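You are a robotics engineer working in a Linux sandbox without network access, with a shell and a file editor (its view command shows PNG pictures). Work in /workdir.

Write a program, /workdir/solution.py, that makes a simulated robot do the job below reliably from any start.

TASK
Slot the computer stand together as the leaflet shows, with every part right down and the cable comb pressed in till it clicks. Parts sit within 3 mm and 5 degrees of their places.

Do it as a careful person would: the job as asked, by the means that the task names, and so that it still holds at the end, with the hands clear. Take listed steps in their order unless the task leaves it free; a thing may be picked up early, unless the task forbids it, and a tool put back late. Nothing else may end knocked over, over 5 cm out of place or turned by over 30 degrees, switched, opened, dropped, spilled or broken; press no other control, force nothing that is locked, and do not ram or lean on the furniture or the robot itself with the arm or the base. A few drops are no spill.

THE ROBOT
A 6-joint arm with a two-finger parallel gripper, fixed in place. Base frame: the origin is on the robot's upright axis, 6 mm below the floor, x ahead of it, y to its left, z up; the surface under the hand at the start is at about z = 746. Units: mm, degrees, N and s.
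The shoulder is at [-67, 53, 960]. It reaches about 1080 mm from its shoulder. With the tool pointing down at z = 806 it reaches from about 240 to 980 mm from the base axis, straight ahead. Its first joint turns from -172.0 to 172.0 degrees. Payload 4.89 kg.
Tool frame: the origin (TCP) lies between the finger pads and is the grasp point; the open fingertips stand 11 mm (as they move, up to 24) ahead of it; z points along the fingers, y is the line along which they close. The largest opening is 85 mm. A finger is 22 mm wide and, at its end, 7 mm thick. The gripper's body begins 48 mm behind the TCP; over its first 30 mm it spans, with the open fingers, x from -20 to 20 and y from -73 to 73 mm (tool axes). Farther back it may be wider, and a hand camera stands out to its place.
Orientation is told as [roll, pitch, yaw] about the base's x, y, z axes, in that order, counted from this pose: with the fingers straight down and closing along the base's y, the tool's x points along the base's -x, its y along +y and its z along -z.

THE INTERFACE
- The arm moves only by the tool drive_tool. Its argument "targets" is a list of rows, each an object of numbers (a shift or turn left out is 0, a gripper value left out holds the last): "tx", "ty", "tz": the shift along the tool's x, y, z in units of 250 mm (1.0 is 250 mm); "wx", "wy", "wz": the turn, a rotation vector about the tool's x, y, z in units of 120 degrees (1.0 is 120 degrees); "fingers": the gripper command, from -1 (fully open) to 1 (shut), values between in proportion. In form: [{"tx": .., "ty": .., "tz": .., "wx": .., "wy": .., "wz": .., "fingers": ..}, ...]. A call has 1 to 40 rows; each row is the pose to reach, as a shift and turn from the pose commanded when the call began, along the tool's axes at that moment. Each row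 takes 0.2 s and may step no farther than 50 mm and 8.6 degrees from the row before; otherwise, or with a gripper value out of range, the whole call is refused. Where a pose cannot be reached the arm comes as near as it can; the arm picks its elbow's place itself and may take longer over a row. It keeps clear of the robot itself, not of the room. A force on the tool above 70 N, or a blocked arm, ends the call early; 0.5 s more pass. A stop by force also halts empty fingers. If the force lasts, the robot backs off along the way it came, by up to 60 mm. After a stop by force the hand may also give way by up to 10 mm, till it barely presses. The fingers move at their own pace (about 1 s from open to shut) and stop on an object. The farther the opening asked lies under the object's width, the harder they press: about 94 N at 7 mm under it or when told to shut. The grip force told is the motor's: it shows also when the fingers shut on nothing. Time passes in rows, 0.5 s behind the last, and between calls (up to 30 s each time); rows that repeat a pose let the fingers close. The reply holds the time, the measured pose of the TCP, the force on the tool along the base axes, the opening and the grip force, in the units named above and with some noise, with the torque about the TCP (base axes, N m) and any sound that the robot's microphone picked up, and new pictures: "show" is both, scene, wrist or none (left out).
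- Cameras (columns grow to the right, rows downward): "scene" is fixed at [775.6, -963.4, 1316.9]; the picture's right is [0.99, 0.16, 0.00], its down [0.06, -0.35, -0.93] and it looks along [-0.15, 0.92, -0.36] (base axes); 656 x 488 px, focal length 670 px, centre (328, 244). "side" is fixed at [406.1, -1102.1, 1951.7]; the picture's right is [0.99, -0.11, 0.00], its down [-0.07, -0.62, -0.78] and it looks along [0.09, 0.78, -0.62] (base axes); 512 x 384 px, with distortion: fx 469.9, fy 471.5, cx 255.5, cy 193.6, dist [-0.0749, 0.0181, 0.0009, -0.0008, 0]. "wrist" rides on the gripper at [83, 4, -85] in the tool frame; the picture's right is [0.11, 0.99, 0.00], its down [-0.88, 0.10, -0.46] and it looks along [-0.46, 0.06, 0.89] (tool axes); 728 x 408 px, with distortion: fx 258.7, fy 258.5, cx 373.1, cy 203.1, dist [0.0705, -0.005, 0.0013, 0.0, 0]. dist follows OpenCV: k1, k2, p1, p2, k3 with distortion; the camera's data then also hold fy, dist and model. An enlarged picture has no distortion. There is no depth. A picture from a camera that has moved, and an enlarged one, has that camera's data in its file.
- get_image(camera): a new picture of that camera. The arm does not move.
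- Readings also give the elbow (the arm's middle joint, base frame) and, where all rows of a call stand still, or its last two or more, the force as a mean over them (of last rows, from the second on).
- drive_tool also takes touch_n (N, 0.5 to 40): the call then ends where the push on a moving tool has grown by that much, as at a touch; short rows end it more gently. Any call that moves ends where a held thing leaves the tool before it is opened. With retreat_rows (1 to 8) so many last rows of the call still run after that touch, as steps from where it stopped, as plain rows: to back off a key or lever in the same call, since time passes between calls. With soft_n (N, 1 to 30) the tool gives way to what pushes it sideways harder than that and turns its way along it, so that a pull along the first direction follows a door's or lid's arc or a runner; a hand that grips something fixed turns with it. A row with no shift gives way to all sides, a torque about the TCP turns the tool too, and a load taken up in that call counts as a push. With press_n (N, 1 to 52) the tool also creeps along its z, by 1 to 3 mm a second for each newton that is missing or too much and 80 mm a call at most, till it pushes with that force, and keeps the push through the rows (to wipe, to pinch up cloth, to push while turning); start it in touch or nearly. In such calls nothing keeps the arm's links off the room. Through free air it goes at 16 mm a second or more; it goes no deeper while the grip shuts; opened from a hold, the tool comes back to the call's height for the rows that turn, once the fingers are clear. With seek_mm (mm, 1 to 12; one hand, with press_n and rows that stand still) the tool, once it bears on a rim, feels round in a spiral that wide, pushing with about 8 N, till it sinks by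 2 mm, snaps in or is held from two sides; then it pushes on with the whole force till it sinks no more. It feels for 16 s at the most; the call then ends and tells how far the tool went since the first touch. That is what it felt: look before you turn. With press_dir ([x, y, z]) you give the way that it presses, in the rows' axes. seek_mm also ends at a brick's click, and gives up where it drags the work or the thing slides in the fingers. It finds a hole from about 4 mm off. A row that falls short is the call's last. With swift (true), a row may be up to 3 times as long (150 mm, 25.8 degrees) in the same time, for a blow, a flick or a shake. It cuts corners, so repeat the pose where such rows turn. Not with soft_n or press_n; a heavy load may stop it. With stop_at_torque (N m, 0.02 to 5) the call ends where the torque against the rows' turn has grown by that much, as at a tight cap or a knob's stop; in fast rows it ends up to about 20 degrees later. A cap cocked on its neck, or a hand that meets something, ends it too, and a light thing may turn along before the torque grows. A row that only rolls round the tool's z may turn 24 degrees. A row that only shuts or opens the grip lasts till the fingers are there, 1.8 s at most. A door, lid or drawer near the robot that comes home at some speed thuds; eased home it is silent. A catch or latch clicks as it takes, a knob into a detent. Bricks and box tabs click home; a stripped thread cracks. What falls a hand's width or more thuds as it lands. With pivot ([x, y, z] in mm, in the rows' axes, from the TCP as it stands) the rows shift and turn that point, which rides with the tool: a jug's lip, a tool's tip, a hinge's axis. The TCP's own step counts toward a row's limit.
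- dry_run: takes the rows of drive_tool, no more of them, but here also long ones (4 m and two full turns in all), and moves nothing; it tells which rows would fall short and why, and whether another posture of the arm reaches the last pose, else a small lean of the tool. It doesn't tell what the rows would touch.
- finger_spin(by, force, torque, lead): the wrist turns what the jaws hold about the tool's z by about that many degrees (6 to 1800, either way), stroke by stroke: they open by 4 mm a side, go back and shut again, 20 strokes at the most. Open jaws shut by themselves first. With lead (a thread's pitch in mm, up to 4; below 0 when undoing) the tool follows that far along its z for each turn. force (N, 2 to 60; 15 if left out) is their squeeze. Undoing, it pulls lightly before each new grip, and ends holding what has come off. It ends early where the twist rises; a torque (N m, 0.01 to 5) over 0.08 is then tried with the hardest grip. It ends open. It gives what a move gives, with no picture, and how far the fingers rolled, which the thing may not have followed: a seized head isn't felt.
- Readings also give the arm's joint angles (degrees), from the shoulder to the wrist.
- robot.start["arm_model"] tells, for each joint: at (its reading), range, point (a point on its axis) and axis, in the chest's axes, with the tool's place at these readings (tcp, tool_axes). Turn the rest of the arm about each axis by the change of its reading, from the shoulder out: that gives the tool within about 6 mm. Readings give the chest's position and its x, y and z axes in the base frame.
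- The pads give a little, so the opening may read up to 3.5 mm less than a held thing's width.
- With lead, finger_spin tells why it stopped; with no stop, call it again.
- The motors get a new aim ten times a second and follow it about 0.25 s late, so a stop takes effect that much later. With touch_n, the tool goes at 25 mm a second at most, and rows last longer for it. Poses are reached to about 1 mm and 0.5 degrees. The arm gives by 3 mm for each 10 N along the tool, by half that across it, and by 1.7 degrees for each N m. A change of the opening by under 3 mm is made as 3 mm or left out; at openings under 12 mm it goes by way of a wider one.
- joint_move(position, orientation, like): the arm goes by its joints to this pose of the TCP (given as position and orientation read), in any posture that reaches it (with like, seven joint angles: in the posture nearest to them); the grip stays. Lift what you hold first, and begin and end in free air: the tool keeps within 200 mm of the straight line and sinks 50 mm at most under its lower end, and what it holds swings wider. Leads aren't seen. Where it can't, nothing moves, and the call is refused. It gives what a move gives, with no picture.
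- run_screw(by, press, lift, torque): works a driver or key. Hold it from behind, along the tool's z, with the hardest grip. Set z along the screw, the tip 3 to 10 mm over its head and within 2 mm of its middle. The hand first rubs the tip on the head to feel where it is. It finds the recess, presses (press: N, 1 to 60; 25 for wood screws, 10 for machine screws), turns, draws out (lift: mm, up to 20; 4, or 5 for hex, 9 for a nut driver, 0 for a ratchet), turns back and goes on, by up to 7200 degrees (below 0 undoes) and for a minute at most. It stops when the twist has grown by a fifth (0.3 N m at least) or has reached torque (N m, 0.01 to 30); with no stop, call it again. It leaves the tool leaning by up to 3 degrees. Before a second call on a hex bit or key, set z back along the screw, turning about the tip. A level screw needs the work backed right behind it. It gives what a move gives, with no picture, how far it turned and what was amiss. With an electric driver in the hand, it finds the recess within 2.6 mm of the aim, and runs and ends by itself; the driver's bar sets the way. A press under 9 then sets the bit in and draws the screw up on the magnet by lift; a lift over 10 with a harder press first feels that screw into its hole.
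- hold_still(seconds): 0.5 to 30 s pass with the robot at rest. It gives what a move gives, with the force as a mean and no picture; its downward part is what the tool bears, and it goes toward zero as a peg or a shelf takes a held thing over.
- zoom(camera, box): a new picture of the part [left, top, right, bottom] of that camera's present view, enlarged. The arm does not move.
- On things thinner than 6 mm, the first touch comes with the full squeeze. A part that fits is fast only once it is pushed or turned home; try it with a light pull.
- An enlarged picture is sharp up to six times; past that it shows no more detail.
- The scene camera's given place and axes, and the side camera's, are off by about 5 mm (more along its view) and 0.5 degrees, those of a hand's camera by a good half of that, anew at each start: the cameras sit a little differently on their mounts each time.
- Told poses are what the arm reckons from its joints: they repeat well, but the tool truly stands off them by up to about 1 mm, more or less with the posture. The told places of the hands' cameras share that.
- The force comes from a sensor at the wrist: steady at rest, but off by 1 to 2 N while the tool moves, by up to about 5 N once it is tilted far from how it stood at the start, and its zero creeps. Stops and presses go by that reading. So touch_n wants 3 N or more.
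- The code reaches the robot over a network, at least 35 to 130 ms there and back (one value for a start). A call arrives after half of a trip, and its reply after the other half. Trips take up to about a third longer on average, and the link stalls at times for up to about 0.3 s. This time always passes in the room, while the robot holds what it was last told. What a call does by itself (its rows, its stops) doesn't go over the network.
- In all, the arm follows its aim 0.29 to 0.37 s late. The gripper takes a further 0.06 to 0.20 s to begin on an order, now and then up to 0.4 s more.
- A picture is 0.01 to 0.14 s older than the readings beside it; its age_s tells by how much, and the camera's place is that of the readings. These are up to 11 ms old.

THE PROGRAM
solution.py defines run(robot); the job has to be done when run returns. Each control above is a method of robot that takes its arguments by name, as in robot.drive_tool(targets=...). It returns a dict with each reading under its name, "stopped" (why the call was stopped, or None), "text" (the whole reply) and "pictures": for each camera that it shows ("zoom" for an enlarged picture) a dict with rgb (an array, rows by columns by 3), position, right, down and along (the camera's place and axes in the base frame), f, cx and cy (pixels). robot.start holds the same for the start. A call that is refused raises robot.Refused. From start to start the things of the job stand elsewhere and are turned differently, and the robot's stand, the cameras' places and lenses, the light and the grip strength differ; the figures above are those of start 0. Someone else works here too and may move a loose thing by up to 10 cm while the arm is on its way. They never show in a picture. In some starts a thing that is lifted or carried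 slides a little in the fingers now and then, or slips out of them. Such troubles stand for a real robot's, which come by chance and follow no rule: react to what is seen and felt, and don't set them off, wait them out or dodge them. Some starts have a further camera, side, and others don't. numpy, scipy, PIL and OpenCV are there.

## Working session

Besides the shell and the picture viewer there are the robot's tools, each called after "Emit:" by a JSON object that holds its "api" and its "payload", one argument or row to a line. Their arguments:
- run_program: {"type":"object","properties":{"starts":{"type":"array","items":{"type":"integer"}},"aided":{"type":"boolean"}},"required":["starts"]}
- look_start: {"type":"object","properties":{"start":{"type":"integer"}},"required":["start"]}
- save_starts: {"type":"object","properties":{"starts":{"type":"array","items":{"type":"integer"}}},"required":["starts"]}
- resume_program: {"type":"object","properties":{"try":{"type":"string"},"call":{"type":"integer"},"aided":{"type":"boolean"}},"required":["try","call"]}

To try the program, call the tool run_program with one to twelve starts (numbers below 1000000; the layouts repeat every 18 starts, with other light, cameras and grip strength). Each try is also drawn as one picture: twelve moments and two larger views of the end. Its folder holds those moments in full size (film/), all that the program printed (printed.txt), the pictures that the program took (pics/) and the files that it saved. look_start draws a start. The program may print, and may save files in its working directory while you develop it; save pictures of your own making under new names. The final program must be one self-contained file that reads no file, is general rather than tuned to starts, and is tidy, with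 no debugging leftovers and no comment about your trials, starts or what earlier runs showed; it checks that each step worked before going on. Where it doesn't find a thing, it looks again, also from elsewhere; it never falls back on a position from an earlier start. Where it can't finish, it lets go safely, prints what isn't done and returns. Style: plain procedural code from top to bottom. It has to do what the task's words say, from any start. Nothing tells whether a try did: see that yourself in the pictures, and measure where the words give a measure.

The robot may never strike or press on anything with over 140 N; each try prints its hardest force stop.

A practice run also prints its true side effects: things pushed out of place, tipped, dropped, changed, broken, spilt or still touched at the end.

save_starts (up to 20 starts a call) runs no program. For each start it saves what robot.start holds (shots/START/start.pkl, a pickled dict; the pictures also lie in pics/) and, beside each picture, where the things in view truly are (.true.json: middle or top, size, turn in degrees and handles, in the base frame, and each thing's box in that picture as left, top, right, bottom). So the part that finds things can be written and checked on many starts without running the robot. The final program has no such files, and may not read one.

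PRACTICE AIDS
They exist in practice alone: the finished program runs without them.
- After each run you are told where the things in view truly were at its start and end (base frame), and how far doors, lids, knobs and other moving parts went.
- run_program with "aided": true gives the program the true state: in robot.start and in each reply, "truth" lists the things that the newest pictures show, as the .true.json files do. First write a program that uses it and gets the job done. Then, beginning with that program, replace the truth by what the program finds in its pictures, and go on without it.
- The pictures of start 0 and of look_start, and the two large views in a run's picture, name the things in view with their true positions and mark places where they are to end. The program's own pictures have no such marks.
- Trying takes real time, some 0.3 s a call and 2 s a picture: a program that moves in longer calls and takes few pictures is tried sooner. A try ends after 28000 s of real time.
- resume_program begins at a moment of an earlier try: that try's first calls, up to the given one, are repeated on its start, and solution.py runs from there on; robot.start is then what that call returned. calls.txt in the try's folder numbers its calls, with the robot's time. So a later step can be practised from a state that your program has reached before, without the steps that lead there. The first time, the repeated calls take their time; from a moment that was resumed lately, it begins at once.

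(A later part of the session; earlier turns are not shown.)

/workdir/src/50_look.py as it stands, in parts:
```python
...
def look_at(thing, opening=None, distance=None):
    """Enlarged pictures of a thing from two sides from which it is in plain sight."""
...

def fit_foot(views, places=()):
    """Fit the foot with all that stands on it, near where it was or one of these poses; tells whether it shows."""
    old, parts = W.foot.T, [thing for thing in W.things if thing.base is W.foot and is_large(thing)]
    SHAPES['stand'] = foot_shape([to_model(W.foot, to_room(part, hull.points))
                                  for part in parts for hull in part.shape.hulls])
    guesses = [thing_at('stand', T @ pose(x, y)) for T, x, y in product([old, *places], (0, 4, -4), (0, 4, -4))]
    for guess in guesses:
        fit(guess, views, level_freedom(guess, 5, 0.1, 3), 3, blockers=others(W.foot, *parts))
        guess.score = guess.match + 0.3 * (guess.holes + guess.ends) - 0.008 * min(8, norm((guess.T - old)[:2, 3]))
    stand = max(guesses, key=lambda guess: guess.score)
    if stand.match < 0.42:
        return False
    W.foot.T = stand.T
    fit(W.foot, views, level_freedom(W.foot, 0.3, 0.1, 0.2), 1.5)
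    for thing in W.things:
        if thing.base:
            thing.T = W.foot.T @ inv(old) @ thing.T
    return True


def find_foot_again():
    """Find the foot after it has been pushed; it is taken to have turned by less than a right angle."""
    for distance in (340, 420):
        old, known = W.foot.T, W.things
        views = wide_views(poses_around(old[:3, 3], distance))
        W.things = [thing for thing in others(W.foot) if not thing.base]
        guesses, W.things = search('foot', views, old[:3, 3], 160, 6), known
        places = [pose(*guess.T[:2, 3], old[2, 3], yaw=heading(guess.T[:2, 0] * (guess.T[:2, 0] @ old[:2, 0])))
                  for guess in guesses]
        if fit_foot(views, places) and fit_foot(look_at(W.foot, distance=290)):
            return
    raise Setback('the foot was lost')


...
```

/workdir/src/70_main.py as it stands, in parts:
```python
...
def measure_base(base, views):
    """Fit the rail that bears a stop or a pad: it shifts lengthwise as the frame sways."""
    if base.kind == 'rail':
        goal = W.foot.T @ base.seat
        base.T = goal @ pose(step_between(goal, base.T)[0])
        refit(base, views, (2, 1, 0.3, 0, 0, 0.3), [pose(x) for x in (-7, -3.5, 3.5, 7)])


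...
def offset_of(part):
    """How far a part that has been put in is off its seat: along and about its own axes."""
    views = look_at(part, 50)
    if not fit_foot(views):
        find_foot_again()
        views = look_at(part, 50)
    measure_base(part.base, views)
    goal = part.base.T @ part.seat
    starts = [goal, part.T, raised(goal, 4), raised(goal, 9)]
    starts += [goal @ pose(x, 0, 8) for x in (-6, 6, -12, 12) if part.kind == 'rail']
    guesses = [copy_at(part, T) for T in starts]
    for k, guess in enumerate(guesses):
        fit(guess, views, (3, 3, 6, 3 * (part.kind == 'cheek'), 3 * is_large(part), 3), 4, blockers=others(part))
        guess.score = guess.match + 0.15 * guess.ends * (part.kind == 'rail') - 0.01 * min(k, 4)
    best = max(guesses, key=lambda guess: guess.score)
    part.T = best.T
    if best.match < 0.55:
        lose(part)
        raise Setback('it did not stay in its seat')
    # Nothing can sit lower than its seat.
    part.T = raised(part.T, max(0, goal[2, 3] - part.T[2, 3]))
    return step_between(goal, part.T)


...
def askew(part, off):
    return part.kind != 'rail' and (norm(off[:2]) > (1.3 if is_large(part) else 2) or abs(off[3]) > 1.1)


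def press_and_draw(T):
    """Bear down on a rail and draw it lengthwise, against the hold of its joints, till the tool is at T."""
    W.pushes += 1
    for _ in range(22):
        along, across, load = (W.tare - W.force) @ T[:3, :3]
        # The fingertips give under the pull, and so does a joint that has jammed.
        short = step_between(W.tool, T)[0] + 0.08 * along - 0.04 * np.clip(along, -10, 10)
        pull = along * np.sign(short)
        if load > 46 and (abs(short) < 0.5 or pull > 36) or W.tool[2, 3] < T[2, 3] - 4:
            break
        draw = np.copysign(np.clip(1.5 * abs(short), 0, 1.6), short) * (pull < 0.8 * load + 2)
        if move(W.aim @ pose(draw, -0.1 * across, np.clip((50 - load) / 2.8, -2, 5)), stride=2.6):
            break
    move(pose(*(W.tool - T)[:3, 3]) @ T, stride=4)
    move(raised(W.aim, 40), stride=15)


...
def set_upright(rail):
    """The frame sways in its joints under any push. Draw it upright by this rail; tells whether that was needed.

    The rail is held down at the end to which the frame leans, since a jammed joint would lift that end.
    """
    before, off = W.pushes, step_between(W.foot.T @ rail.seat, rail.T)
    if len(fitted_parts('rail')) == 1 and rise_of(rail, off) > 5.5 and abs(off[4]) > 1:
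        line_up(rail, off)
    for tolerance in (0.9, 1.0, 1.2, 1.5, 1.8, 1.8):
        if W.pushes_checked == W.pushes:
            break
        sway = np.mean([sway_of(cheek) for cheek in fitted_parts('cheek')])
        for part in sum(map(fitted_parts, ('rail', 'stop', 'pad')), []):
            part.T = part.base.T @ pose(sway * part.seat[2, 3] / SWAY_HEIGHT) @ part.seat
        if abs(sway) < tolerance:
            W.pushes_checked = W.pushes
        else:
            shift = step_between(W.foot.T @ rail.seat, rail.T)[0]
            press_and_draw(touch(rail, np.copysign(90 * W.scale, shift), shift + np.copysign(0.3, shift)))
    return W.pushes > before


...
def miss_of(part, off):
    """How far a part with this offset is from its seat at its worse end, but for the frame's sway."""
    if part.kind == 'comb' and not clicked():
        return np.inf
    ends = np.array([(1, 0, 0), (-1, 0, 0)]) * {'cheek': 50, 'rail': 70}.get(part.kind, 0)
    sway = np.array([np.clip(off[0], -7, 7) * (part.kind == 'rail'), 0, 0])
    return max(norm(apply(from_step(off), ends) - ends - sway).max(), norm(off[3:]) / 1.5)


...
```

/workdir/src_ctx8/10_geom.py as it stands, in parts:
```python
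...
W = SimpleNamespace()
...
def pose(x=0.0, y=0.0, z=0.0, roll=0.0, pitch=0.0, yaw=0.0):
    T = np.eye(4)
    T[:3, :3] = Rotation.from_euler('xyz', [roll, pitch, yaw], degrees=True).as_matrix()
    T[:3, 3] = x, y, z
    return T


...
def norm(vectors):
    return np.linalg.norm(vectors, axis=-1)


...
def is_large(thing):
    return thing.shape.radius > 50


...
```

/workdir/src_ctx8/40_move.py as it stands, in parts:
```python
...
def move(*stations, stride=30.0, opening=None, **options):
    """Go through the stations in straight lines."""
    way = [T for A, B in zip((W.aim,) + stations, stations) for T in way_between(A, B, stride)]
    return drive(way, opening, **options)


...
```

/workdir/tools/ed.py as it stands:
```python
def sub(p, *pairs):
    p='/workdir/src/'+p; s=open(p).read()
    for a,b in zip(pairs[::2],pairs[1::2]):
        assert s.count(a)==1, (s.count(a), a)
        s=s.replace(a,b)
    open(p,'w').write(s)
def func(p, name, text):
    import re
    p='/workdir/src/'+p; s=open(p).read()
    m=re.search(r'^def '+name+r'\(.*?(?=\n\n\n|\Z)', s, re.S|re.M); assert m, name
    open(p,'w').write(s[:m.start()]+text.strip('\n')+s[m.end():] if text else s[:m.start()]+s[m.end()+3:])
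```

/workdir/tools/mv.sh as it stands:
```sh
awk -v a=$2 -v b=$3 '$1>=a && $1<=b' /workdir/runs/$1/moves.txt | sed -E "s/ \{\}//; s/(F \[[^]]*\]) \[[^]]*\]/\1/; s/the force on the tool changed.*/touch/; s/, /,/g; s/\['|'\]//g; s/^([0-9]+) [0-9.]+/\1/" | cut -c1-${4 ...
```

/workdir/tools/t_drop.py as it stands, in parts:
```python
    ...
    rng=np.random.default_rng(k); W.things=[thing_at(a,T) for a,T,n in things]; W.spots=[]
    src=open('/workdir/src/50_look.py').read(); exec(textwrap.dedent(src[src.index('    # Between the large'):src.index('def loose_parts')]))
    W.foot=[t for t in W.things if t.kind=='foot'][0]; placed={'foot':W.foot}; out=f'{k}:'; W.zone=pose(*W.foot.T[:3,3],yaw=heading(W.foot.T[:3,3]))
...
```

```bash
cd /workdir && cat > /tmp/e.py <<'EOF'
exec(open('/workdir/tools/ed.py').read())
sub('70_main.py',"move(pose(*(W.tool - T)[:3, 3]) @ T, stride=4)","move(pose(*(W.tool - T)[:3, 3]) @ T @ pose(-0.04 * along), stride=4)",
"shift + np.copysign(0.3, shift)))","shift))")
EOF
python3 /tmp/e.py; sleep 420; wc -l /tmp/fa0.txt; awk '{m=substr($7,2)+0;h=substr($8,2)+0;e=substr($9,2)+0; if(m<0.62||e<0.62||($3<2&&h<0.65))print}' /tmp/fa0.txt
```

```text
321 /tmp/fa0.txt
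101 offs 5  |   0   0 m0.74 h0.39 e0.45*
101 offs 8  |   0   0 m0.86 h0.72 e0.50*
104 offs 10  |   0   0 m0.71 h0.51 e0.40*
104 offs 9  |   0   0 m0.76 h0.62 e0.45*
104 sway 4  |   0   0 m0.71 h0.84 e0.51*
104 sway 5  |   0   0 m0.77 h0.83 e0.49*
104 meas 8  |   0   0 m0.91 h0.00 e0.50*
119 offs 6  |   0   0 m0.72 h0.84 e0.58*
119 offs 9  |   0   0 m0.85 h0.07 e0.60*
119 offs 6  |   0   0 m0.56 h0.54 e0.57*
119 sway 6  |   0   0 m0.77 h0.41 e0.58*
119 sway 6  |   0   0 m0.67 h0.44 e0.61*
121 offs 9  |   0   0 m0.74 h0.37 e0.55*
122 offs 6  |   0   0 m0.75 h0.75 e0.53*
122 sway 10  |   0   0 m0.66 h0.38 e0.46*
122 offs 10  |   0   0 m0.74 h0.36 e0.49*
123 sway 10  |   0   0 m0.72 h0.49 e0.55*
123 offs 10  |   0   0 m0.77 h0.00 e0.56*
123 offs 4  |   0   0 m0.66 h0.92 e0.28*
123 sway 10  |   0   0 m0.69 h0.45 e0.46*
123 meas 6  |   0   0 m0.74 h0.00 e0.58*
123 meas 8  |   0   0 m0.82 h0.00 e0.58*
123 sway 6  |   0   0 m0.76 h0.47 e0.53*
123 offs 7  |   0   0 m0.69 h0.85 e0.27*
124 meas 6  |   0   0 m0.84 h0.88 e0.56*
124 meas 5  |   0   0 m0.59 h0.00 e0.84*
125 offs 10  |   0   0 m0.86 h0.38 e0.51*
125 offs 8  |   0   0 m0.83 h0.40 e0.61*
125 offs 5  |   0   0 m0.69 h0.53 e0.48*
126 offs 4  |   0   0 m0.45 h0.00 e0.71*
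126 offs 4  |   0   0 m0.56 h0.00 e0.88*
126 offs 4  |   0   0 m0.57 h0.00 e0.76*
128 offs 6  |   0   0 m0.75 h0.90 e0.52*
128 offs 6  |   0   0 m0.75 h0.73 e0.55*
128 meas 7  |   0   0 m0.73 h0.81 e0.61*
128 sway 10  |   0   0 m0.70 h0.80 e0.56*
128 sway 4  |   0   0 m0.78 h0.83 e0.60*
128 meas 9  |   0   0 m0.82 h0.00 e0.52*
128 sway 6  |   0   0 m0.77 h0.83 e0.58*
128 sway 6  |   0   0 m0.76 h0.83 e0.54*
120 offs 7  |   0   0 m0.83 h0.59 e0.58*
126 offs 10  |   0   0 m0.74 h0.47 e0.47*
127 sway 4  |   0   0 m0.77 h0.52 e0.58*
127 sway 4  |   0   0 m0.77 h0.51 e0.56*
128 meas 5  |   0   0 m0.61 h0.00 e0.75*
128 sway 10  |   0   0 m0.61 h0.00 e0.97*
128 offs 7  |   0   0 m0.61 h0.69 e0.60*
129 meas 9  |   0   0 m0.82 h0.00 e0.61*
131 offs 3  |   0   0 m0.71 h0.60 e0.59*
131 offs 9  |   0   0 m0.84 h0.50 e0.37*
133 offs 10  |   0   0 m0.80 h0.53 e0.41*
135 meas 0  |   0   0 m0.88 h0.88 e0.50*
136 sway 5  |   0   0 m0.58 h0.58 e0.63*
```

```bash
cd /workdir && cat > /tmp/e.py <<'EOF'
exec(open('/workdir/tools/ed.py').read())
sub('50_look.py','''def fit_foot(views, places=()):
    """Fit the foot with all that stands on it, near where it was or one of these poses; tells whether it shows."""''',
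'''def fit_foot(views, places=(), strict=True):
    """Fit the foot with all that stands on it, near where it was or one of these poses; tells whether it shows.

    Its long edges match even after a shift along them, so a strict fit asks for its ends and slots too.
    """''',
"    if stand.match < 0.42:","    if stand.match < 0.42 or strict and min(stand.ends, 1 if parts else stand.holes) < 0.38:",
"if fit_foot(views, places) and fit_foot(look_at(W.foot, distance=290)):","if fit_foot(views, places, strict=False) and fit_foot(look_at(W.foot, distance=290), strict=False):")
EOF
python3 /tmp/e.py; sh tools/b.sh; cat dev/drop.py
```

```text
# ======== development: let parts fall on the way, to practise the recovery
import os
_rng=np.random.default_rng(int(os.getcwd().split('start')[-1])); _drive=drive; _travel=travel; _pick=pick; DROP=SimpleNamespace(armed=False,on=False,n={})
CHANCE=dict(comb=0.2,cheek=0.6,rail=0.7,stop=0.5,pad=0.5)
def pick(part,way):
    _pick(part,way); k=sum(t.base is not None for t in W.things)
    DROP.armed=_rng.uniform()<CHANCE[part.kind] and k not in DROP.n; DROP.n[k]=1
def drive(way,opening=None,**o):
    if DROP.armed and W.held and len(way)>8 and not o:
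        DROP.armed=False
        far=[k for k,T in enumerate(way) if norm(T[:2,3]-way[0][:2,3])>20 and norm(T[:2,3]-way[-1][:2,3])>20] or [3]
        k=_rng.choice(far); part=W.held; _drive(way[:k]); W.held=None; _drive([way[k]],W.opening+14); part.T=W.tool@W.grip; lose(part)
        W.held=None; dbg('!! INJECTED',part.kind); raise Setback('dropped')
    return _drive(way,opening,**o)
```

Emit:
{"api": "run_program", "payload": {
  "starts": [127,128,134,136,137,138,139,140,141,142,143,144],
  "aided": true
}}

```text
start 127: the program ran to its end; ended at 911 s after 595 calls; force stops 0; side effects: none; picture: runs/057_start127/film.png
truly, at the start (base frame, mm): stand foot middle [603.0, 426.0, 739.0], turned -73.0 degrees; side cheek middle [380.0, 729.0, 794.0], turned -68.0 degrees; side cheek middle [399.0, 683.0, 794.0], turned -68.0 degrees; slotted rail middle [794.0, 148.0, 750.0], turned -152.0 degrees; plain rail middle [754.0, 208.0, 750.0], turned -157.0 degrees; slotted rail middle [758.0, 261.0, 750.0], turned 18.0 degrees; front stop middle [408.0, 401.0, 751.0], turned -12.0 degrees; front stop middle [440.0, 581.0, 757.0], turned 112.0 degrees; rest pad middle [577.0, 803.0, 742.0], turned -123.0 degrees; rest pad middle [418.0, 637.0, 748.0], turned 112.0 degrees; cable comb middle [609.0, 595.0, 741.0], turned -99.0 degrees; rail board middle [775.0, 211.0, 735.0], turned -65.0 degrees
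truly, at the end (base frame, mm): stand foot middle [604.0, 427.0, 739.0], turned -73.0 degrees; side cheek middle [577.0, 517.0, 795.0], turned -73.0 degrees; side cheek middle [632.0, 336.0, 795.0], turned -73.0 degrees; slotted rail middle [669.0, 447.0, 838.0], turned -73.0 degrees; plain rail middle [604.0, 427.0, 815.0], turned -73.0 degrees; slotted rail middle [539.0, 406.0, 792.0], turned 107.0 degrees; front stop middle [523.0, 459.0, 814.0], turned 107.0 degrees; front stop middle [556.0, 354.0, 814.0], turned 107.0 degrees; rest pad middle [685.0, 394.0, 851.0], turned -73.0 degrees; rest pad middle [653.0, 499.0, 851.0], turned 107.0 degrees; cable comb middle [571.0, 416.0, 751.0], turned -73.0 degrees; rail board middle [775.0, 211.0, 735.0], turned -65.0 degrees
The stand is together.

start 128: the program ran to its end; ended at 979 s after 669 calls; force stops 0; side effects: none; picture: runs/057_start128/film.png
truly, at the start (base frame, mm): stand foot middle [592.0, 427.0, 753.0], turned 138.0 degrees; side cheek middle [277.0, 668.0, 805.0], turned -43.0 degrees; side cheek middle [311.0, 636.0, 805.0], turned -43.0 degrees; slotted rail middle [790.0, 156.0, 764.0], turned -134.0 degrees; plain rail middle [686.0, 247.0, 764.0], turned 46.0 degrees; slotted rail middle [725.0, 206.0, 764.0], turned -143.0 degrees; front stop middle [418.0, 330.0, 764.0], turned 106.0 degrees; front stop middle [387.0, 566.0, 770.0], turned 137.0 degrees; rest pad middle [141.0, 647.0, 756.0], turned -146.0 degrees; rest pad middle [346.0, 604.0, 761.0], turned 137.0 degrees; cable comb middle [403.0, 419.0, 755.0], turned 98.0 degrees; cheek rack middle [335.0, 613.0, 753.0], turned -43.0 degrees
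truly, at the end (base frame, mm): stand foot middle [592.0, 428.0, 753.0], turned 138.0 degrees; side cheek middle [526.0, 487.0, 806.0], turned 138.0 degrees; side cheek middle [658.0, 369.0, 806.0], turned 138.0 degrees; slotted rail middle [550.0, 381.0, 846.0], turned 138.0 degrees; plain rail middle [592.0, 428.0, 824.0], turned -42.0 degrees; slotted rail middle [635.0, 476.0, 803.0], turned 138.0 degrees; front stop middle [673.0, 442.0, 823.0], turned -42.0 degrees; front stop middle [596.0, 510.0, 823.0], turned 139.0 degrees; rest pad middle [511.0, 415.0, 858.0], turned 138.0 degrees; rest pad middle [588.0, 347.0, 858.0], turned -41.0 degrees; cable comb middle [614.0, 453.0, 764.0], turned -41.0 degrees; computer stand leaflet middle [735.0, 635.0, 878.0], turned -40.0 degrees; rail board middle [732.0, 213.0, 749.0], turned -41.0 degrees; cheek rack middle [335.0, 614.0, 753.0], turned -43.0 degrees
The stand is together.

start 134: the program ran to its end; ended at 988 s after 631 calls; force stops 0; side effects: none; picture: runs/057_start134/film.png
truly, at the start (base frame, mm): stand foot middle [598.0, 347.0, 757.0], turned -58.0 degrees; side cheek middle [399.0, 628.0, 809.0], turned -63.0 degrees; side cheek middle [420.0, 586.0, 809.0], turned -63.0 degrees; slotted rail middle [779.0, 73.0, 769.0], turned -142.0 degrees; plain rail middle [726.0, 145.0, 769.0], turned 33.0 degrees; slotted rail middle [811.0, 39.0, 769.0], turned -148.0 degrees; front stop middle [353.0, 372.0, 768.0], turned 133.0 degrees; front stop middle [466.0, 493.0, 773.0], turned 117.0 degrees; rest pad middle [452.0, 223.0, 759.0], turned -98.0 degrees; rest pad middle [441.0, 543.0, 765.0], turned 117.0 degrees; cable comb middle [509.0, 387.0, 774.0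], turned -76.0 degrees; rail board middle [786.0, 89.0, 753.0], turned -55.0 degrees
truly, at the end (base frame, mm): stand foot middle [595.0, 351.0, 757.0], turned -59.0 degrees; side cheek middle [642.0, 274.0, 810.0], turned -59.0 degrees; side cheek middle [549.0, 428.0, 810.0], turned -59.0 degrees; slotted rail middle [540.0, 319.0, 806.0], turned -59.0 degrees; plain rail middle [595.0, 351.0, 828.0], turned 121.0 degrees; slotted rail middle [650.0, 385.0, 850.0], turned 121.0 degrees; front stop middle [513.0, 363.0, 827.0], turned 122.0 degrees; front stop middle [567.0, 274.0, 827.0], turned -59.0 degrees; rest pad middle [677.0, 340.0, 862.0], turned 121.0 degrees; rest pad middle [624.0, 430.0, 862.0], turned -59.0 degrees; cable comb middle [567.0, 334.0, 768.0], turned 121.0 degrees; cheek rack middle [435.0, 556.0, 756.0], turned -63.0 degrees; computer stand leaflet middle [824.0, 526.0, 881.0], turned -54.0 degrees
The stand is together.

start 136: the program ran to its end; ended at 811 s after 544 calls; force stops 0; side effects: none; picture: runs/057_start136/film.png
truly, at the start (base frame, mm): stand foot middle [435.0, 515.0, 751.0], turned -49.0 degrees; side cheek middle [174.0, 786.0, 809.0], turned -47.0 degrees; side cheek middle [210.0, 747.0, 809.0], turned -47.0 degrees; slotted rail middle [694.0, 289.0, 763.0], turned 30.0 degrees; plain rail middle [658.0, 316.0, 763.0], turned 27.0 degrees; slotted rail middle [591.0, 376.0, 763.0], turned -144.0 degrees; front stop middle [131.0, 573.0, 763.0], turned -136.0 degrees; front stop middle [289.0, 661.0, 769.0], turned 133.0 degrees; rest pad middle [87.0, 617.0, 753.0], turned 96.0 degrees; rest pad middle [246.0, 708.0, 760.0], turned 133.0 degrees; cable comb middle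 [327.0, 561.0, 770.0], turned -52.0 degrees; rail board middle [648.0, 318.0, 746.0], turned -57.0 degrees; cheek rack middle [235.0, 720.0, 750.0], turned -47.0 degrees
truly, at the end (base frame, mm): stand foot middle [435.0, 515.0, 751.0], turned -49.0 degrees; side cheek middle [368.0, 591.0, 810.0], turned -49.0 degrees; side cheek middle [502.0, 440.0, 810.0], turned -49.0 degrees; slotted rail middle [489.0, 563.0, 855.0], turned 131.0 degrees; plain rail middle [435.0, 516.0, 831.0], turned 131.0 degrees; slotted rail middle [381.0, 468.0, 806.0], turned 131.0 degrees; front stop middle [420.0, 424.0, 830.0], turned 132.0 degrees; front stop middle [343.0, 511.0, 830.0], turned 131.0 degrees; rest pad middle [528.0, 520.0, 869.0], turned -49.0 degrees; rest pad middle [450.0, 607.0, 869.0], turned 131.0 degrees; cable comb middle [407.0, 491.0, 763.0], turned -49.0 degrees; computer stand leaflet middle [582.0, 745.0, 874.0], turned -43.0 degrees; cheek rack middle [235.0, 720.0, 750.0], turned -47.0 degrees; rail board middle [648.0, 318.0, 746.0], turned -57.0 degrees
The stand is together.

start 137: the program ran to its end; ended at 1341 s after 919 calls; force stops 0; side effects: none; picture: runs/057_start137/film.png
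truly, at the start (base frame, mm): stand foot middle [746.0, 286.0, 745.0], turned 34.0 degrees; side cheek middle [483.0, 622.0, 799.0], turned -54.0 degrees; side cheek middle [512.0, 582.0, 799.0], turned -54.0 degrees; slotted rail middle [929.0, 14.0, 757.0], turned -133.0 degrees; plain rail middle [861.0, 47.0, 757.0], turned -135.0 degrees; slotted rail middle [815.0, 112.0, 757.0], turned -137.0 degrees; front stop middle [474.0, 376.0, 756.0], turned -125.0 degrees; front stop middle [576.0, 495.0, 762.0], turned 126.0 degrees; rest pad middle [771.0, 706.0, 748.0], turned -158.0 degrees; rest pad middle [541.0, 542.0, 753.0], turned 126.0 degrees; cable comb middle [705.0, 507.0, 747.0], turned 66.0 degrees
truly, at the end (base frame, mm): stand foot middle [740.0, 286.0, 745.0], turned 37.0 degrees; side cheek middle [665.0, 229.0, 800.0], turned 37.0 degrees; side cheek middle [815.0, 341.0, 800.0], turned 37.0 degrees; slotted rail middle [699.0, 339.0, 842.0], turned -143.0 degrees; plain rail middle [740.0, 285.0, 820.0], turned -143.0 degrees; slotted rail middle [780.0, 232.0, 797.0], turned -143.0 degrees; front stop middle [737.0, 199.0, 818.0], turned -143.0 degrees; front stop middle [823.0, 264.0, 818.0], turned -142.0 degrees; rest pad middle [656.0, 307.0, 855.0], turned -144.0 degrees; rest pad middle [743.0, 371.0, 855.0], turned 37.0 degrees; cable comb middle [761.0, 258.0, 756.0], turned 37.0 degrees; cheek rack middle [532.0, 554.0, 745.0], turned -54.0 degrees
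The stand is together.

start 138: the program ran to its end; ended at 1072 s after 738 calls; force stops 0; side effects: none; picture: runs/057_start138/film.png
truly, at the start (base frame, mm): stand foot middle [579.0, 300.0, 754.0], turned 35.0 degrees; side cheek middle [333.0, 598.0, 808.0], turned -23.0 degrees; side cheek middle [378.0, 578.0, 808.0], turned -23.0 degrees; slotted rail middle [821.0, 62.0, 765.0], turned -151.0 degrees; plain rail middle [790.0, 100.0, 765.0], turned 26.0 degrees; slotted rail middle [741.0, 174.0, 765.0], turned 24.0 degrees; front stop middle [264.0, 413.0, 765.0], turned -115.0 degrees; front stop middle [479.0, 536.0, 771.0], turned 157.0 degrees; rest pad middle [373.0, 311.0, 756.0], turned 85.0 degrees; rest pad middle [424.0, 559.0, 762.0], turned 157.0 degrees; cable comb middle [513.0, 645.0, 771.0], turned 85.0 degrees; cheek rack middle [410.0, 565.0, 753.0], turned -23.0 degrees
truly, at the end (base frame, mm): stand foot middle [579.0, 300.0, 754.0], turned 35.0 degrees; side cheek middle [502.0, 246.0, 809.0], turned 35.0 degrees; side cheek middle [656.0, 355.0, 809.0], turned 35.0 degrees; slotted rail middle [541.0, 356.0, 851.0], turned -145.0 degrees; plain rail middle [579.0, 300.0, 828.0], turned 35.0 degrees; slotted rail middle [618.0, 245.0, 806.0], turned 35.0 degrees; front stop middle [573.0, 213.0, 827.0], turned -144.0 degrees; front stop middle [662.0, 276.0, 827.0], turned -145.0 degrees; rest pad middle [496.0, 324.0, 864.0], turned 35.0 degrees; rest pad middle [585.0, 387.0, 864.0], turned -145.0 degrees; cable comb middle [599.0, 272.0, 765.0], turned 36.0 degrees; cheek rack middle [410.0, 565.0, 753.0], turned -23.0 degrees; computer stand leaflet middle [812.0, 552.0, 878.0], turned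 -38.0 degrees
The stand is together.

start 139: the program ran to its end; ended at 878 s after 641 calls; force stops 0; side effects: none; picture: runs/057_start139/film.png
truly, at the start (base frame, mm): stand foot middle [613.0, 393.0, 746.0], turned -32.0 degrees; side cheek middle [341.0, 666.0, 804.0], turned -40.0 degrees; side cheek middle [382.0, 632.0, 804.0], turned -40.0 degrees; slotted rail middle [730.0, 75.0, 757.0], turned 35.0 degrees; plain rail middle [693.0, 160.0, 757.0], turned -137.0 degrees; slotted rail middle [766.0, 41.0, 757.0], turned -148.0 degrees; front stop middle [343.0, 782.0, 758.0], turned 106.0 degrees; front stop middle [473.0, 558.0, 764.0], turned 140.0 degrees; rest pad middle [464.0, 293.0, 748.0], turned -86.0 degrees; rest pad middle [423.0, 598.0, 755.0], turned 138.0 degrees; cable comb middle [448.0, 419.0, 747.0], turned 151.0 degrees; cheek rack middle [411.0, 609.0, 745.0], turned -40.0 degrees; door lever middle [-176.0, 752.0, 1017.0], turned to -0.0 degrees (shut 0.0, open 40.0)
truly, at the end (base frame, mm): stand foot middle [613.0, 393.0, 746.0], turned -31.0 degrees; side cheek middle [700.0, 341.0, 805.0], turned -31.0 degrees; side cheek middle [526.0, 446.0, 805.0], turned -31.0 degrees; slotted rail middle [575.0, 331.0, 801.0], turned 149.0 degrees; plain rail middle [613.0, 393.0, 826.0], turned 149.0 degrees; slotted rail middle [651.0, 455.0, 851.0], turned 149.0 degrees; front stop middle [525.0, 362.0, 825.0], turned -31.0 degrees; front stop middle [626.0, 301.0, 825.0], turned 149.0 degrees; rest pad middle [701.0, 425.0, 865.0], turned 149.0 degrees; rest pad middle [601.0, 485.0, 865.0], turned 149.0 degrees; cable comb middle [594.0, 361.0, 758.0], turned 149.0 degrees; cheek rack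 middle [411.0, 609.0, 745.0], turned -40.0 degrees; computer stand leaflet middle [822.0, 568.0, 869.0], turned -56.0 degrees
truly, parts that move: door lever turns from 0 (shut) to 40 (open) degrees: -0 at the start, -0 to -0 on the way, -0 at the end
The stand is together.

start 140: the program ran to its end; ended at 1021 s after 679 calls; force stops 0; side effects: none; picture: runs/057_start140/film.png
truly, at the start (base frame, mm): stand foot middle [470.0, 475.0, 750.0], turned -36.0 degrees; side cheek middle [100.0, 623.0, 809.0], turned -36.0 degrees; side cheek middle [143.0, 591.0, 809.0], turned -36.0 degrees; slotted rail middle [692.0, 229.0, 762.0], turned -134.0 degrees; plain rail middle [755.0, 180.0, 762.0], turned -122.0 degrees; slotted rail middle [654.0, 262.0, 762.0], turned -128.0 degrees; front stop middle [236.0, 384.0, 763.0], turned 164.0 degrees; front stop middle [239.0, 522.0, 769.0], turned 144.0 degrees; rest pad middle [272.0, 683.0, 753.0], turned -145.0 degrees; rest pad middle [187.0, 560.0, 759.0], turned 144.0 degrees; cable comb middle [535.0, 592.0, 751.0], turned 142.0 degrees; rail board middle [692.0, 229.0, 745.0], turned -37.0 degrees
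truly, at the end (base frame, mm): stand foot middle [470.0, 475.0, 750.0], turned -36.0 degrees; side cheek middle [552.0, 415.0, 810.0], turned -36.0 degrees; side cheek middle [388.0, 535.0, 810.0], turned -36.0 degrees; slotted rail middle [513.0, 534.0, 856.0], turned 144.0 degrees; plain rail middle [470.0, 475.0, 831.0], turned 144.0 degrees; slotted rail middle [427.0, 416.0, 806.0], turned -36.0 degrees; front stop middle [380.0, 451.0, 830.0], turned 144.0 degrees; front stop middle [475.0, 382.0, 830.0], turned -36.0 degrees; rest pad middle [561.0, 500.0, 870.0], turned 144.0 degrees; rest pad middle [466.0, 569.0, 870.0], turned -36.0 degrees; cable comb middle [448.0, 445.0, 763.0], turned 144.0 degrees; computer stand leaflet middle [658.0, 671.0, 874.0], turned -41.0 degrees; cheek rack middle [174.0, 569.0, 750.0], turned -36.0 degrees
The stand is together.

start 141: the program ran to its end; ended at 752 s after 534 calls; force stops 0; side effects: none; picture: runs/057_start141/film.png
truly, at the start (base frame, mm): stand foot middle [688.0, 379.0, 749.0], turned -43.0 degrees; side cheek middle [392.0, 641.0, 808.0], turned -44.0 degrees; side cheek middle [431.0, 603.0, 808.0], turned -44.0 degrees; slotted rail middle [816.0, 120.0, 761.0], turned 44.0 degrees; plain rail middle [787.0, 165.0, 761.0], turned -140.0 degrees; slotted rail middle [871.0, 113.0, 761.0], turned -137.0 degrees; front stop middle [494.0, 337.0, 761.0], turned 109.0 degrees; front stop middle [517.0, 521.0, 768.0], turned 136.0 degrees; rest pad middle [517.0, 274.0, 752.0], turned 153.0 degrees; rest pad middle [470.0, 566.0, 758.0], turned -45.0 degrees; cable comb middle [591.0, 372.0, 769.0], turned -119.0 degrees; cheek rack middle [458.0, 577.0, 748.0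], turned -44.0 degrees
truly, at the end (base frame, mm): stand foot middle [688.0, 379.0, 749.0], turned -43.0 degrees; side cheek middle [763.0, 309.0, 809.0], turned -43.0 degrees; side cheek middle [613.0, 449.0, 809.0], turned -43.0 degrees; slotted rail middle [638.0, 326.0, 805.0], turned 137.0 degrees; plain rail middle [688.0, 379.0, 830.0], turned 137.0 degrees; slotted rail middle [738.0, 432.0, 855.0], turned 137.0 degrees; front stop middle [681.0, 286.0, 829.0], turned -43.0 degrees; front stop middle [594.0, 366.0, 829.0], turned 137.0 degrees; rest pad middle [781.0, 392.0, 869.0], turned 137.0 degrees; rest pad middle [695.0, 473.0, 869.0], turned -43.0 degrees; cable comb middle [662.0, 351.0, 761.0], turned 137.0 degrees; cheek rack middle [458.0, 577.0, 748.0], turned -44.0 degrees
The stand is together.

start 142: the program ran to its end; ended at 1013 s after 630 calls; force stops 0; side effects: none; picture: runs/057_start142/film.png
truly, at the start (base frame, mm): stand foot middle [598.0, 379.0, 740.0], turned -53.0 degrees; side cheek middle [374.0, 692.0, 796.0], turned -75.0 degrees; side cheek middle [386.0, 642.0, 796.0], turned -75.0 degrees; slotted rail middle [725.0, 116.0, 751.0], turned -125.0 degrees; plain rail middle [772.0, 98.0, 751.0], turned -122.0 degrees; slotted rail middle [656.0, 145.0, 751.0], turned -139.0 degrees; front stop middle [329.0, 783.0, 751.0], turned 111.0 degrees; front stop middle [414.0, 535.0, 757.0], turned 105.0 degrees; rest pad middle [401.0, 399.0, 742.0], turned -120.0 degrees; rest pad middle [399.0, 593.0, 748.0], turned 105.0 degrees; cable comb middle [473.0, 608.0, 757.0], turned 130.0 degrees; rail board middle [717.0, 116.0, 735.0], turned -40.0 degrees
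truly, at the end (base frame, mm): stand foot middle [599.0, 379.0, 740.0], turned -53.0 degrees; side cheek middle [656.0, 302.0, 797.0], turned -54.0 degrees; side cheek middle [542.0, 457.0, 797.0], turned -53.0 degrees; slotted rail middle [654.0, 420.0, 840.0], turned 127.0 degrees; plain rail middle [599.0, 379.0, 816.0], turned 126.0 degrees; slotted rail middle [543.0, 338.0, 793.0], turned 126.0 degrees; front stop middle [576.0, 293.0, 815.0], turned -54.0 degrees; front stop middle [510.0, 383.0, 815.0], turned -53.0 degrees; rest pad middle [687.0, 376.0, 853.0], turned 126.0 degrees; rest pad middle [621.0, 465.0, 853.0], turned -53.0 degrees; cable comb middle [570.0, 358.0, 751.0], turned -53.0 degrees; computer stand leaflet middle [833.0, 510.0, 864.0], turned -59.0 degrees; cheek rack middle [395.0, 608.0, 739.0], turned -75.0 degrees; rail board middle [717.0, 116.0, 735.0], turned -40.0 degrees
The stand is together.

start 143: the program ran to its end; ended at 815 s after 573 calls; force stops 0; side effects: none; picture: runs/057_start143/film.png
truly, at the start (base frame, mm): stand foot middle [572.0, 509.0, 756.0], turned 73.0 degrees; side cheek middle [338.0, 805.0, 808.0], turned -39.0 degrees; side cheek middle [375.0, 776.0, 808.0], turned -39.0 degrees; slotted rail middle [741.0, 249.0, 767.0], turned 37.0 degrees; plain rail middle [687.0, 326.0, 767.0], turned -149.0 degrees; slotted rail middle [777.0, 212.0, 767.0], turned -146.0 degrees; front stop middle [538.0, 684.0, 766.0], turned -149.0 degrees; front stop middle [455.0, 710.0, 772.0], turned 141.0 degrees; rest pad middle [316.0, 562.0, 758.0], turned 166.0 degrees; rest pad middle [411.0, 746.0, 764.0], turned 141.0 degrees; cable comb middle [517.0, 575.0, 773.0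], turned 38.0 degrees; cheek rack middle [400.0, 755.0, 755.0], turned -39.0 degrees
truly, at the end (base frame, mm): stand foot middle [572.0, 509.0, 756.0], turned 73.0 degrees; side cheek middle [546.0, 424.0, 808.0], turned 73.0 degrees; side cheek middle [598.0, 595.0, 808.0], turned 73.0 degrees; slotted rail middle [633.0, 491.0, 805.0], turned -107.0 degrees; plain rail middle [572.0, 510.0, 827.0], turned -107.0 degrees; slotted rail middle [511.0, 528.0, 848.0], turned -107.0 degrees; front stop middle [618.0, 441.0, 826.0], turned -107.0 degrees; front stop middle [648.0, 540.0, 826.0], turned -107.0 degrees; rest pad middle [526.0, 578.0, 861.0], turned -107.0 degrees; rest pad middle [496.0, 479.0, 861.0], turned 73.0 degrees; cable comb middle [604.0, 500.0, 767.0], turned 73.0 degrees; rail board middle [734.0, 269.0, 752.0], turned -58.0 degrees
The stand is together.

start 144: the program ran to its end; ended at 816 s after 558 calls; force stops 0; side effects: none; picture: runs/057_start144/film.png
truly, at the start (base frame, mm): stand foot middle [674.0, 251.0, 755.0], turned -63.0 degrees; side cheek middle [429.0, 586.0, 813.0], turned -52.0 degrees; side cheek middle [462.0, 544.0, 813.0], turned -52.0 degrees; slotted rail middle [827.0, 33.0, 767.0], turned -140.0 degrees; plain rail middle [800.0, 88.0, 767.0], turned 39.0 degrees; slotted rail middle [881.0, -13.0, 767.0], turned -125.0 degrees; front stop middle [688.0, 537.0, 767.0], turned -115.0 degrees; front stop middle [533.0, 453.0, 773.0], turned -55.0 degrees; rest pad middle [371.0, 397.0, 757.0], turned -7.0 degrees; rest pad middle [494.0, 503.0, 764.0], turned 128.0 degrees; cable comb middle [705.0, 359.0, 774.0], turned 121.0 degrees; rail board middle [844.0, 29.0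, 750.0], turned -44.0 degrees
truly, at the end (base frame, mm): stand foot middle [674.0, 251.0, 755.0], turned -63.0 degrees; side cheek middle [720.0, 162.0, 814.0], turned -63.0 degrees; side cheek middle [628.0, 340.0, 814.0], turned -63.0 degrees; slotted rail middle [611.0, 219.0, 810.0], turned 117.0 degrees; plain rail middle [674.0, 251.0, 834.0], turned -63.0 degrees; slotted rail middle [738.0, 284.0, 859.0], turned 117.0 degrees; front stop middle [584.0, 270.0, 833.0], turned -63.0 degrees; front stop middle [637.0, 167.0, 833.0], turned -63.0 degrees; rest pad middle [711.0, 335.0, 872.0], turned -63.0 degrees; rest pad middle [764.0, 232.0, 872.0], turned 117.0 degrees; cable comb middle [641.0, 235.0, 767.0], turned 117.0 degrees; computer stand leaflet middle [920.0, 397.0, 878.0], turned -52.0 degrees; cheek rack middle [484.0, 516.0, 754.0], turned -52.0 degrees; rail board middle [844.0, 30.0, 750.0], turned -44.0 degrees
The stand is together.
```

```bash
cd /workdir && sh tools/rep.sh 057
```

```text
== 057_start127
m0.91  s0.997 | cc@80| fc@118| sc@158| f8.7 p1.7 off@199[-2.3,0.3,3.9,-0.0,-1.8,0.1] p-0.3 STRAIGHTEN@214 ~2.0/-1.5 ~-1.0/0.3 mr@268| f8.0 p0.6 off@309[0.6,-0.4,1.6,0.0,0.6,0.0] PRESS_ON@333 fr@346| rr@392| mr@399| fr@406| rr@413| TT| fs@446| off@478[-3.0,-0.0,-0.0,0.0,0.0,0.1] p-0.6 STRAIGHTEN@493 ss@499| fp@531| sp@564| mr@577| fr@585| rr@593| TT|
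  595 VERDICT 10 worst 1.5 real 1039 robot 741 cpu 105 pics 240 clock 910
== 057_start128
m0.91  s0.935 | cc@80| f3.0 P!1.4 fc@123| f3.7 P!1.0 sc@168| f2.1 p-1.5 mr@215| f6.3 P!3.2 P!2.5 off@264[1.9,-0.6,4.4,-0.0,2.2,0.6] ~3.0/2.4 ~3.2/3.8 off@327[0.5,-0.1,3.0,0.0,1.7,0.0] PRESS_ON@346 fr@360| !!369 pick it has moved; notthere@377:rail rr@443| mr@450| fr@457| rr@464| TT| off@497[-3.2,-0.3,0.1,0.0,0.0,0.4] p0.5 STRAIGHTEN@512 off@518[-3.2,0.0,0.0,-0.0,0.0,0.5] p0.2 STRAIGHTEN@533 fs@539| ss@571| fp@605| sp@639| mr@653| fr@660| rr@667| TT|
  669 VERDICT 10 worst 1.3 real 1149 robot 832 cpu 119 pics 269 clock 979
== 057_start134
m0.93  s0.944 | cc@82| fc@120| sc@160| !!176 measure_seat it slipped out of the fingers; TURN_UP@237 f1.2 p-4.5 ~-2.4/-2.7 mr@309| fr@358| rr@405| mr@412| fr@419| rr@426| TT| fs@460| off@492[-6.9,0.2,0.1,-0.4,-0.0,-0.3] p-0.0 STRAIGHTEN@507 FIND_FOOT_AGAIN@527 ss@533| fp@566| sp@600| mr@614| fr@622| rr@629| TT|
  631 VERDICT 10 worst 1.8 real 1106 robot 782 cpu 145 pics 279 clock 987
== 057_start136
m0.89  s1.062 | cc@80| fc@119| sc@158| mr@208| fr@261| rr@311| mr@319| fr@327| rr@335| TT| off@367[3.6,-0.2,0.4,-0.0,-0.0,-1.3] P!1.6 STRAIGHTEN@384 fs@390| ss@423| FIND_FOOT_AGAIN@471 fp@477| sp@510| mr@526| fr@534| rr@542| TT|
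  544 VERDICT 10 worst 1.5 real 915 robot 628 cpu 105 pics 249 clock 811
== 057_start137
m0.93  s0.983 | cc@79| f3.6 p-0.2 fc@118| f11.2 sc@169| f4.6 p0.6 ~1.8/2.3 mr@240| f3.3 p-0.4 ~-1.5/-1.1 fr@315| f4.6 p-1.1 rr@367| mr@374| fr@381| rr@388| TT| fs@421| ss@454| fp@487| off@520[6.7,-0.0,0.7,0.0,-0.2,-0.2] P!1.4 STRAIGHTEN@537 off@543[6.5,0.1,0.8,-0.0,0.0,-0.2] P!1.2 STRAIGHTEN@560 off@566[6.3,-0.3,0.0,0.0,-0.0,-0.9] p0.8 STRAIGHTEN@581 off@587[0.1,0.3,0.8,-0.0,-0.0,-1.5] sp@587| off@594[-7.4,-0.0,7.5,-0.0,-3.9,0.0] PRESS_ON@628 mr@644| PRESS_ON@670 ~-6.6/-6.1 fr@708| off@716[1.4,-0.3,6.4,0.0,4.1,0.2] PRESS_ON@741 ~-2.7/-2.2 ~1.0/1.2 rr@800| off@808[-0.7,-0.2,3.8,0.0,-2.0,-0.0] PRESS_ON@827 mr@843| off@850[0.5,0.0,2.0,0.0,1.2,-0.1] PRESS_ON@870 fr@885| rr@893| mr@901| fr@909| rr@917| TT|
  919 VERDICT 10 worst 1.4 real 1741 robot 1413 cpu 141 pics 374 clock 1341
== 057_start138
m0.87  s0.988 | cc@79| f1.1 P!1.0 fc@120| sc@160| f8.0 P!6.2 P!5.9 P!5.4 P!5.1 P!5.3 off@223[0.7,-0.0,4.7,-0.0,-2.5,0.1] p-0.6 STRAIGHTEN@239 ~-0.3/-1.8 ~4.3/-2.0 ~4.2/-2.9 off@314[1.7,0.1,4.2,-0.0,-2.3,0.2] PRESS_ON@335 off@342[-0.5,0.3,5.3,-0.0,-2.0,0.2] p0.1 STRAIGHTEN@358 ~4.1/0.2 ~-1.6/0.0 off@398[4.7,-0.0,8.5,0.0,-0.4,-0.1] STRAIGHTEN@419 mr@434| ~2.9/3.5 fr@507| rr@554| mr@561| fr@568| rr@575| TT| fs@608| ss@641| fp@673| sp@705| mr@720| fr@728| rr@736| TT|
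  738 VERDICT 10 worst 1.6 real 1244 robot 975 cpu 111 pics 289 clock 1071
== 057_start139
m0.96  s1.067 | cc@79| f7.2 p-4.6 off@121[-0.4,-0.5,2.1,-0.2,-0.4,-0.1] p-2.5 STRAIGHTEN@137 off@145[0.0,-0.4,2.2,-0.3,-0.4,0.1] p-2.7 STRAIGHTEN@161 off@169[-0.0,-0.4,2.9,-0.5,-0.4,0.0] p-2.1 STRAIGHTEN@185 off@193[-0.1,-0.2,1.6,-0.6,-0.5,0.2] fc@193| f8.2 p-0.0 off@234[-1.0,-0.6,2.1,-0.1,0.3,-0.1] p0.0 STRAIGHTEN@250 off@258[-0.7,-0.4,2.1,-0.4,-0.1,-0.0] p-2.2 STRAIGHTEN@274 off@282[-0.8,-0.4,3.1,-0.4,0.0,0.1] p-0.7 STRAIGHTEN@298 off@306[-0.1,-0.4,2.2,-0.4,-0.2,0.1] sc@306| mr@354| fr@402| rr@450| mr@458| fr@466| rr@474| TT| fs@507| ss@542| fp@576| sp@608| mr@624| fr@631| rr@639| TT|
  641 VERDICT 10 worst 1.4 real 990 robot 693 cpu 113 pics 265 clock 877
== 057_start140
m0.95  s1.072 | TURN_UP@70 !!79 close_on the fingers met something on the way down;(rep) cc@222| fc@260| sc@299| mr@348| fr@397| rr@447| mr@455| fr@463| rr@471| TT| fs@505| FIND_FOOT_AGAIN@551 ss@557| fp@590| FIND_FOOT_AGAIN@638 sp@644| mr@660| fr@668| rr@677| TT|
  679 VERDICT 10 worst 0.9 real 1003 robot 702 cpu 125 pics 290 clock 1021
== 057_start141
m0.89  s1.075 | cc@79| fc@118| sc@158| mr@207| f-0.8 p-4.3 fr@255| rr@305| mr@313| fr@321| rr@329| TT| off@362[3.8,0.2,0.0,0.0,0.0,-0.4] p0.7 STRAIGHTEN@377 off@383[3.8,-0.0,0.0,0.0,-0.0,-0.0] p0.7 STRAIGHTEN@398 fs@404| ss@436| fp@468| sp@500| mr@516| fr@524| rr@532| TT|
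  534 VERDICT 10 worst 1.6 real 867 robot 579 cpu 103 pics 243 clock 751
== 057_start142
m0.90  s1.012 | cc@81| fc@117| sc@157| mr@202| ~2.5/1.9 fr@270| rr@315| mr@322| fr@329| rr@336| TT| !!348 measure_seat it slipped out of the fingers; fs@404| off@436[0.1,-0.0,0.0,-0.0,0.0,2.9] ss@436| fp@470| off@504[-7.7,-0.3,0.3,-0.2,-0.1,0.8] p0.7 STRAIGHTEN@519 sp@525| off@532[-6.0,-0.3,6.1,0.0,-3.6,-0.2] ~-5.5/-5.9 mr@560| fr@567| off@574[-0.2,0.3,1.5,0.0,0.7,-0.0] PRESS_ON@593 rr@607| mr@614| fr@621| rr@628| TT|
  630 VERDICT 10 worst 1.8 real 1149 robot 863 cpu 116 pics 271 clock 1013
== 057_start143
m0.93  s0.937 | cc@79| f3.4 P!2.2 fc@122| sc@161| mr@205| ~3.1/3.2 fr@279| rr@326| mr@333| fr@340| rr@347| TT| fs@379| ss@412| fp@445| off@477[-6.6,-0.1,0.0,-0.1,-0.0,-0.0] p0.6 STRAIGHTEN@492 sp@498| ~-4.9/-4.4 mr@536| fr@543| rr@550| mr@557| fr@564| rr@571| TT|
  573 VERDICT 10 worst 1.1 real 956 robot 668 cpu 110 pics 258 clock 814
== 057_start144
m0.92  s1.049 | cc@82| fc@121| sc@161| mr@210| fr@259| !!276 measure_seat it slipped out of the fingers; rr@349| mr@357| fr@365| rr@373| TT| fs@405| ss@438| FIND_FOOT_AGAIN@468 fp@490| sp@524| mr@540| fr@548| rr@556| TT|
  558 VERDICT 10 worst 1.4 real 923 robot 625 cpu 116 pics 264 clock 816
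```

```bash
cd /workdir && cat > /tmp/e.py <<'EOF'
exec(open('/workdir/tools/ed.py').read())
sub('70_main.py',"    measure_base(part.base, views)\n","",
"part.kind != 'rail' and (norm(off[:2]) > (1.3 if is_large(part) else 2) or abs(off[3]) > 1.1)","part.kind == 'cheek' and (norm(off[:2]) > 1.3 or abs(off[3]) > 1.1)",
"np.clip(off[0], -7, 7) * (part.kind == 'rail')","np.clip(off[0], -7, 7) * (part.kind in ('rail', 'stop', 'pad'))")
EOF
python3 /tmp/e.py; awk '$1>=45 && $1<=222' runs/057_start140/dbg.txt | grep -v "likeliest\|take_stock" | cut -c1-150 | awk 'NR<14||NR>44'; sh tools/mv.sh 057_start140 75 79 170
```

```text
52     measure comb(536,592,751 l90 s0.56 m0.75 true-1+0+0) -> True
52   plan comb(536,592,751 l90 s0.56 m0.75 true-1+0+0)
52     plan comb(536,592,751 l90 s0.56 m0.75 true-1+0+0) -> grasp at <0,16,16.1> w34 o50 tw0 #79
54       still_there comb(536,592,751 l90 s0.56 m0.81 true-1+0+0) -> True
63       measure_grip comb(434,482,802 l90 s0.56 m0.84 true+0+0+0) [-0.3 16.9 17.3]
70     set_down <445,483,771.8>
70   turn_up comb(434,482,769 l90 s0.56 m0.84 true-0+0+0)
74     measure comb(434,482,769 l90 s0.00 m0.92 true-0-0-0) -> True
74   plan comb(434,482,769 l90 s0.00 m0.92 true-0-0-0) -> grasp at <0,13,38.7> w34 o50 tw0 #1
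76     still_there comb(434,482,769 l90 s0.00 m0.84 true-0-0-0) -> True
79       !! close_on Setback the fingers met something on the way down
86     measure comb(434,482,769 l90 s0.00 m0.93 true-0-0-0) -> True
86   plan comb(434,482,769 l90 s0.00 m0.93 true-0-0-0) -> grasp at <0,13,38.7> w34 o50 tw0 #1
182   plan comb(434,482,769 l90 s0.00 m0.89 true-0-0+0) -> grasp at <0,13,38.7> w34 o50 tw0 #1
184     still_there comb(434,482,769 l90 s0.00 m0.82 true-0+0+0) -> True
187       !! close_on Setback the fingers met something on the way down
194     measure comb(434,482,769 l90 s0.44 m0.91 true-0-0-0) -> True
194   plan comb(434,482,769 l90 s0.44 m0.91 true-0-0-0) -> grasp at <0,13,38.7> w34 o50 tw0 #1
196     still_there comb(434,482,769 l90 s0.44 m0.84 true-0+0-0) -> True
206       fit_foot -> True foot(471,475,750 l0 s0.00 m0.81 h0.83 e0.97 true-1+0-0)
208       measure_grip comb(448,444,794 l0 s0.44 m0.75 true-1-1+0) [ 0.4 16.6 38.7]
210     feel_down -> 0.1
213     push <439,431,791.5> 60 -> True height -1.3
222     fit_foot -> True foot(470,475,750 l0 s0.00 m0.90 h0.82 e0.97 true-0+0-0)
222   offset_of comb(448,444,763 l0 s0.44 m0.75 true-0+1-0) -> [-0.1  0.2  0.  -0.  -0.   0.1]
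222 install cable comb -> comb(448,444,763 l0 s0.44 m0.75 true-0+1-0) 19s
75 pick 19 [406.4,480.2,827.8] [0.0,60.0,-175.4] F [-3.0,-3.4,-2.0] w 50.5 0.0 j7 -146.7 []
77 close_on 3 [406.3,480.3,812.6] [0.0,60.0,-175.4] F [-3.2,-3.1,-1.6] w 50.5 0.1 j7 -146.7 []
78 close_on 9 {'touch_n': 5} [412.8,474.1,801.0] [-1.1,60.3,-176.4] F [-3.4,-3.0,-2.6] w 50.5 0.1 j7 -147.6 the forearm leant on something,up to 76 N','hardest press of b
79 close_on 4 [405.9,479.5,793.0] [0.2,60.0,-175.3] F [-2.8,-3.3,-1.6] w 50.5 0.0 j7 -146.5 hardest press of base,trunk or arm so far: 75 N','stops so far: 1
```

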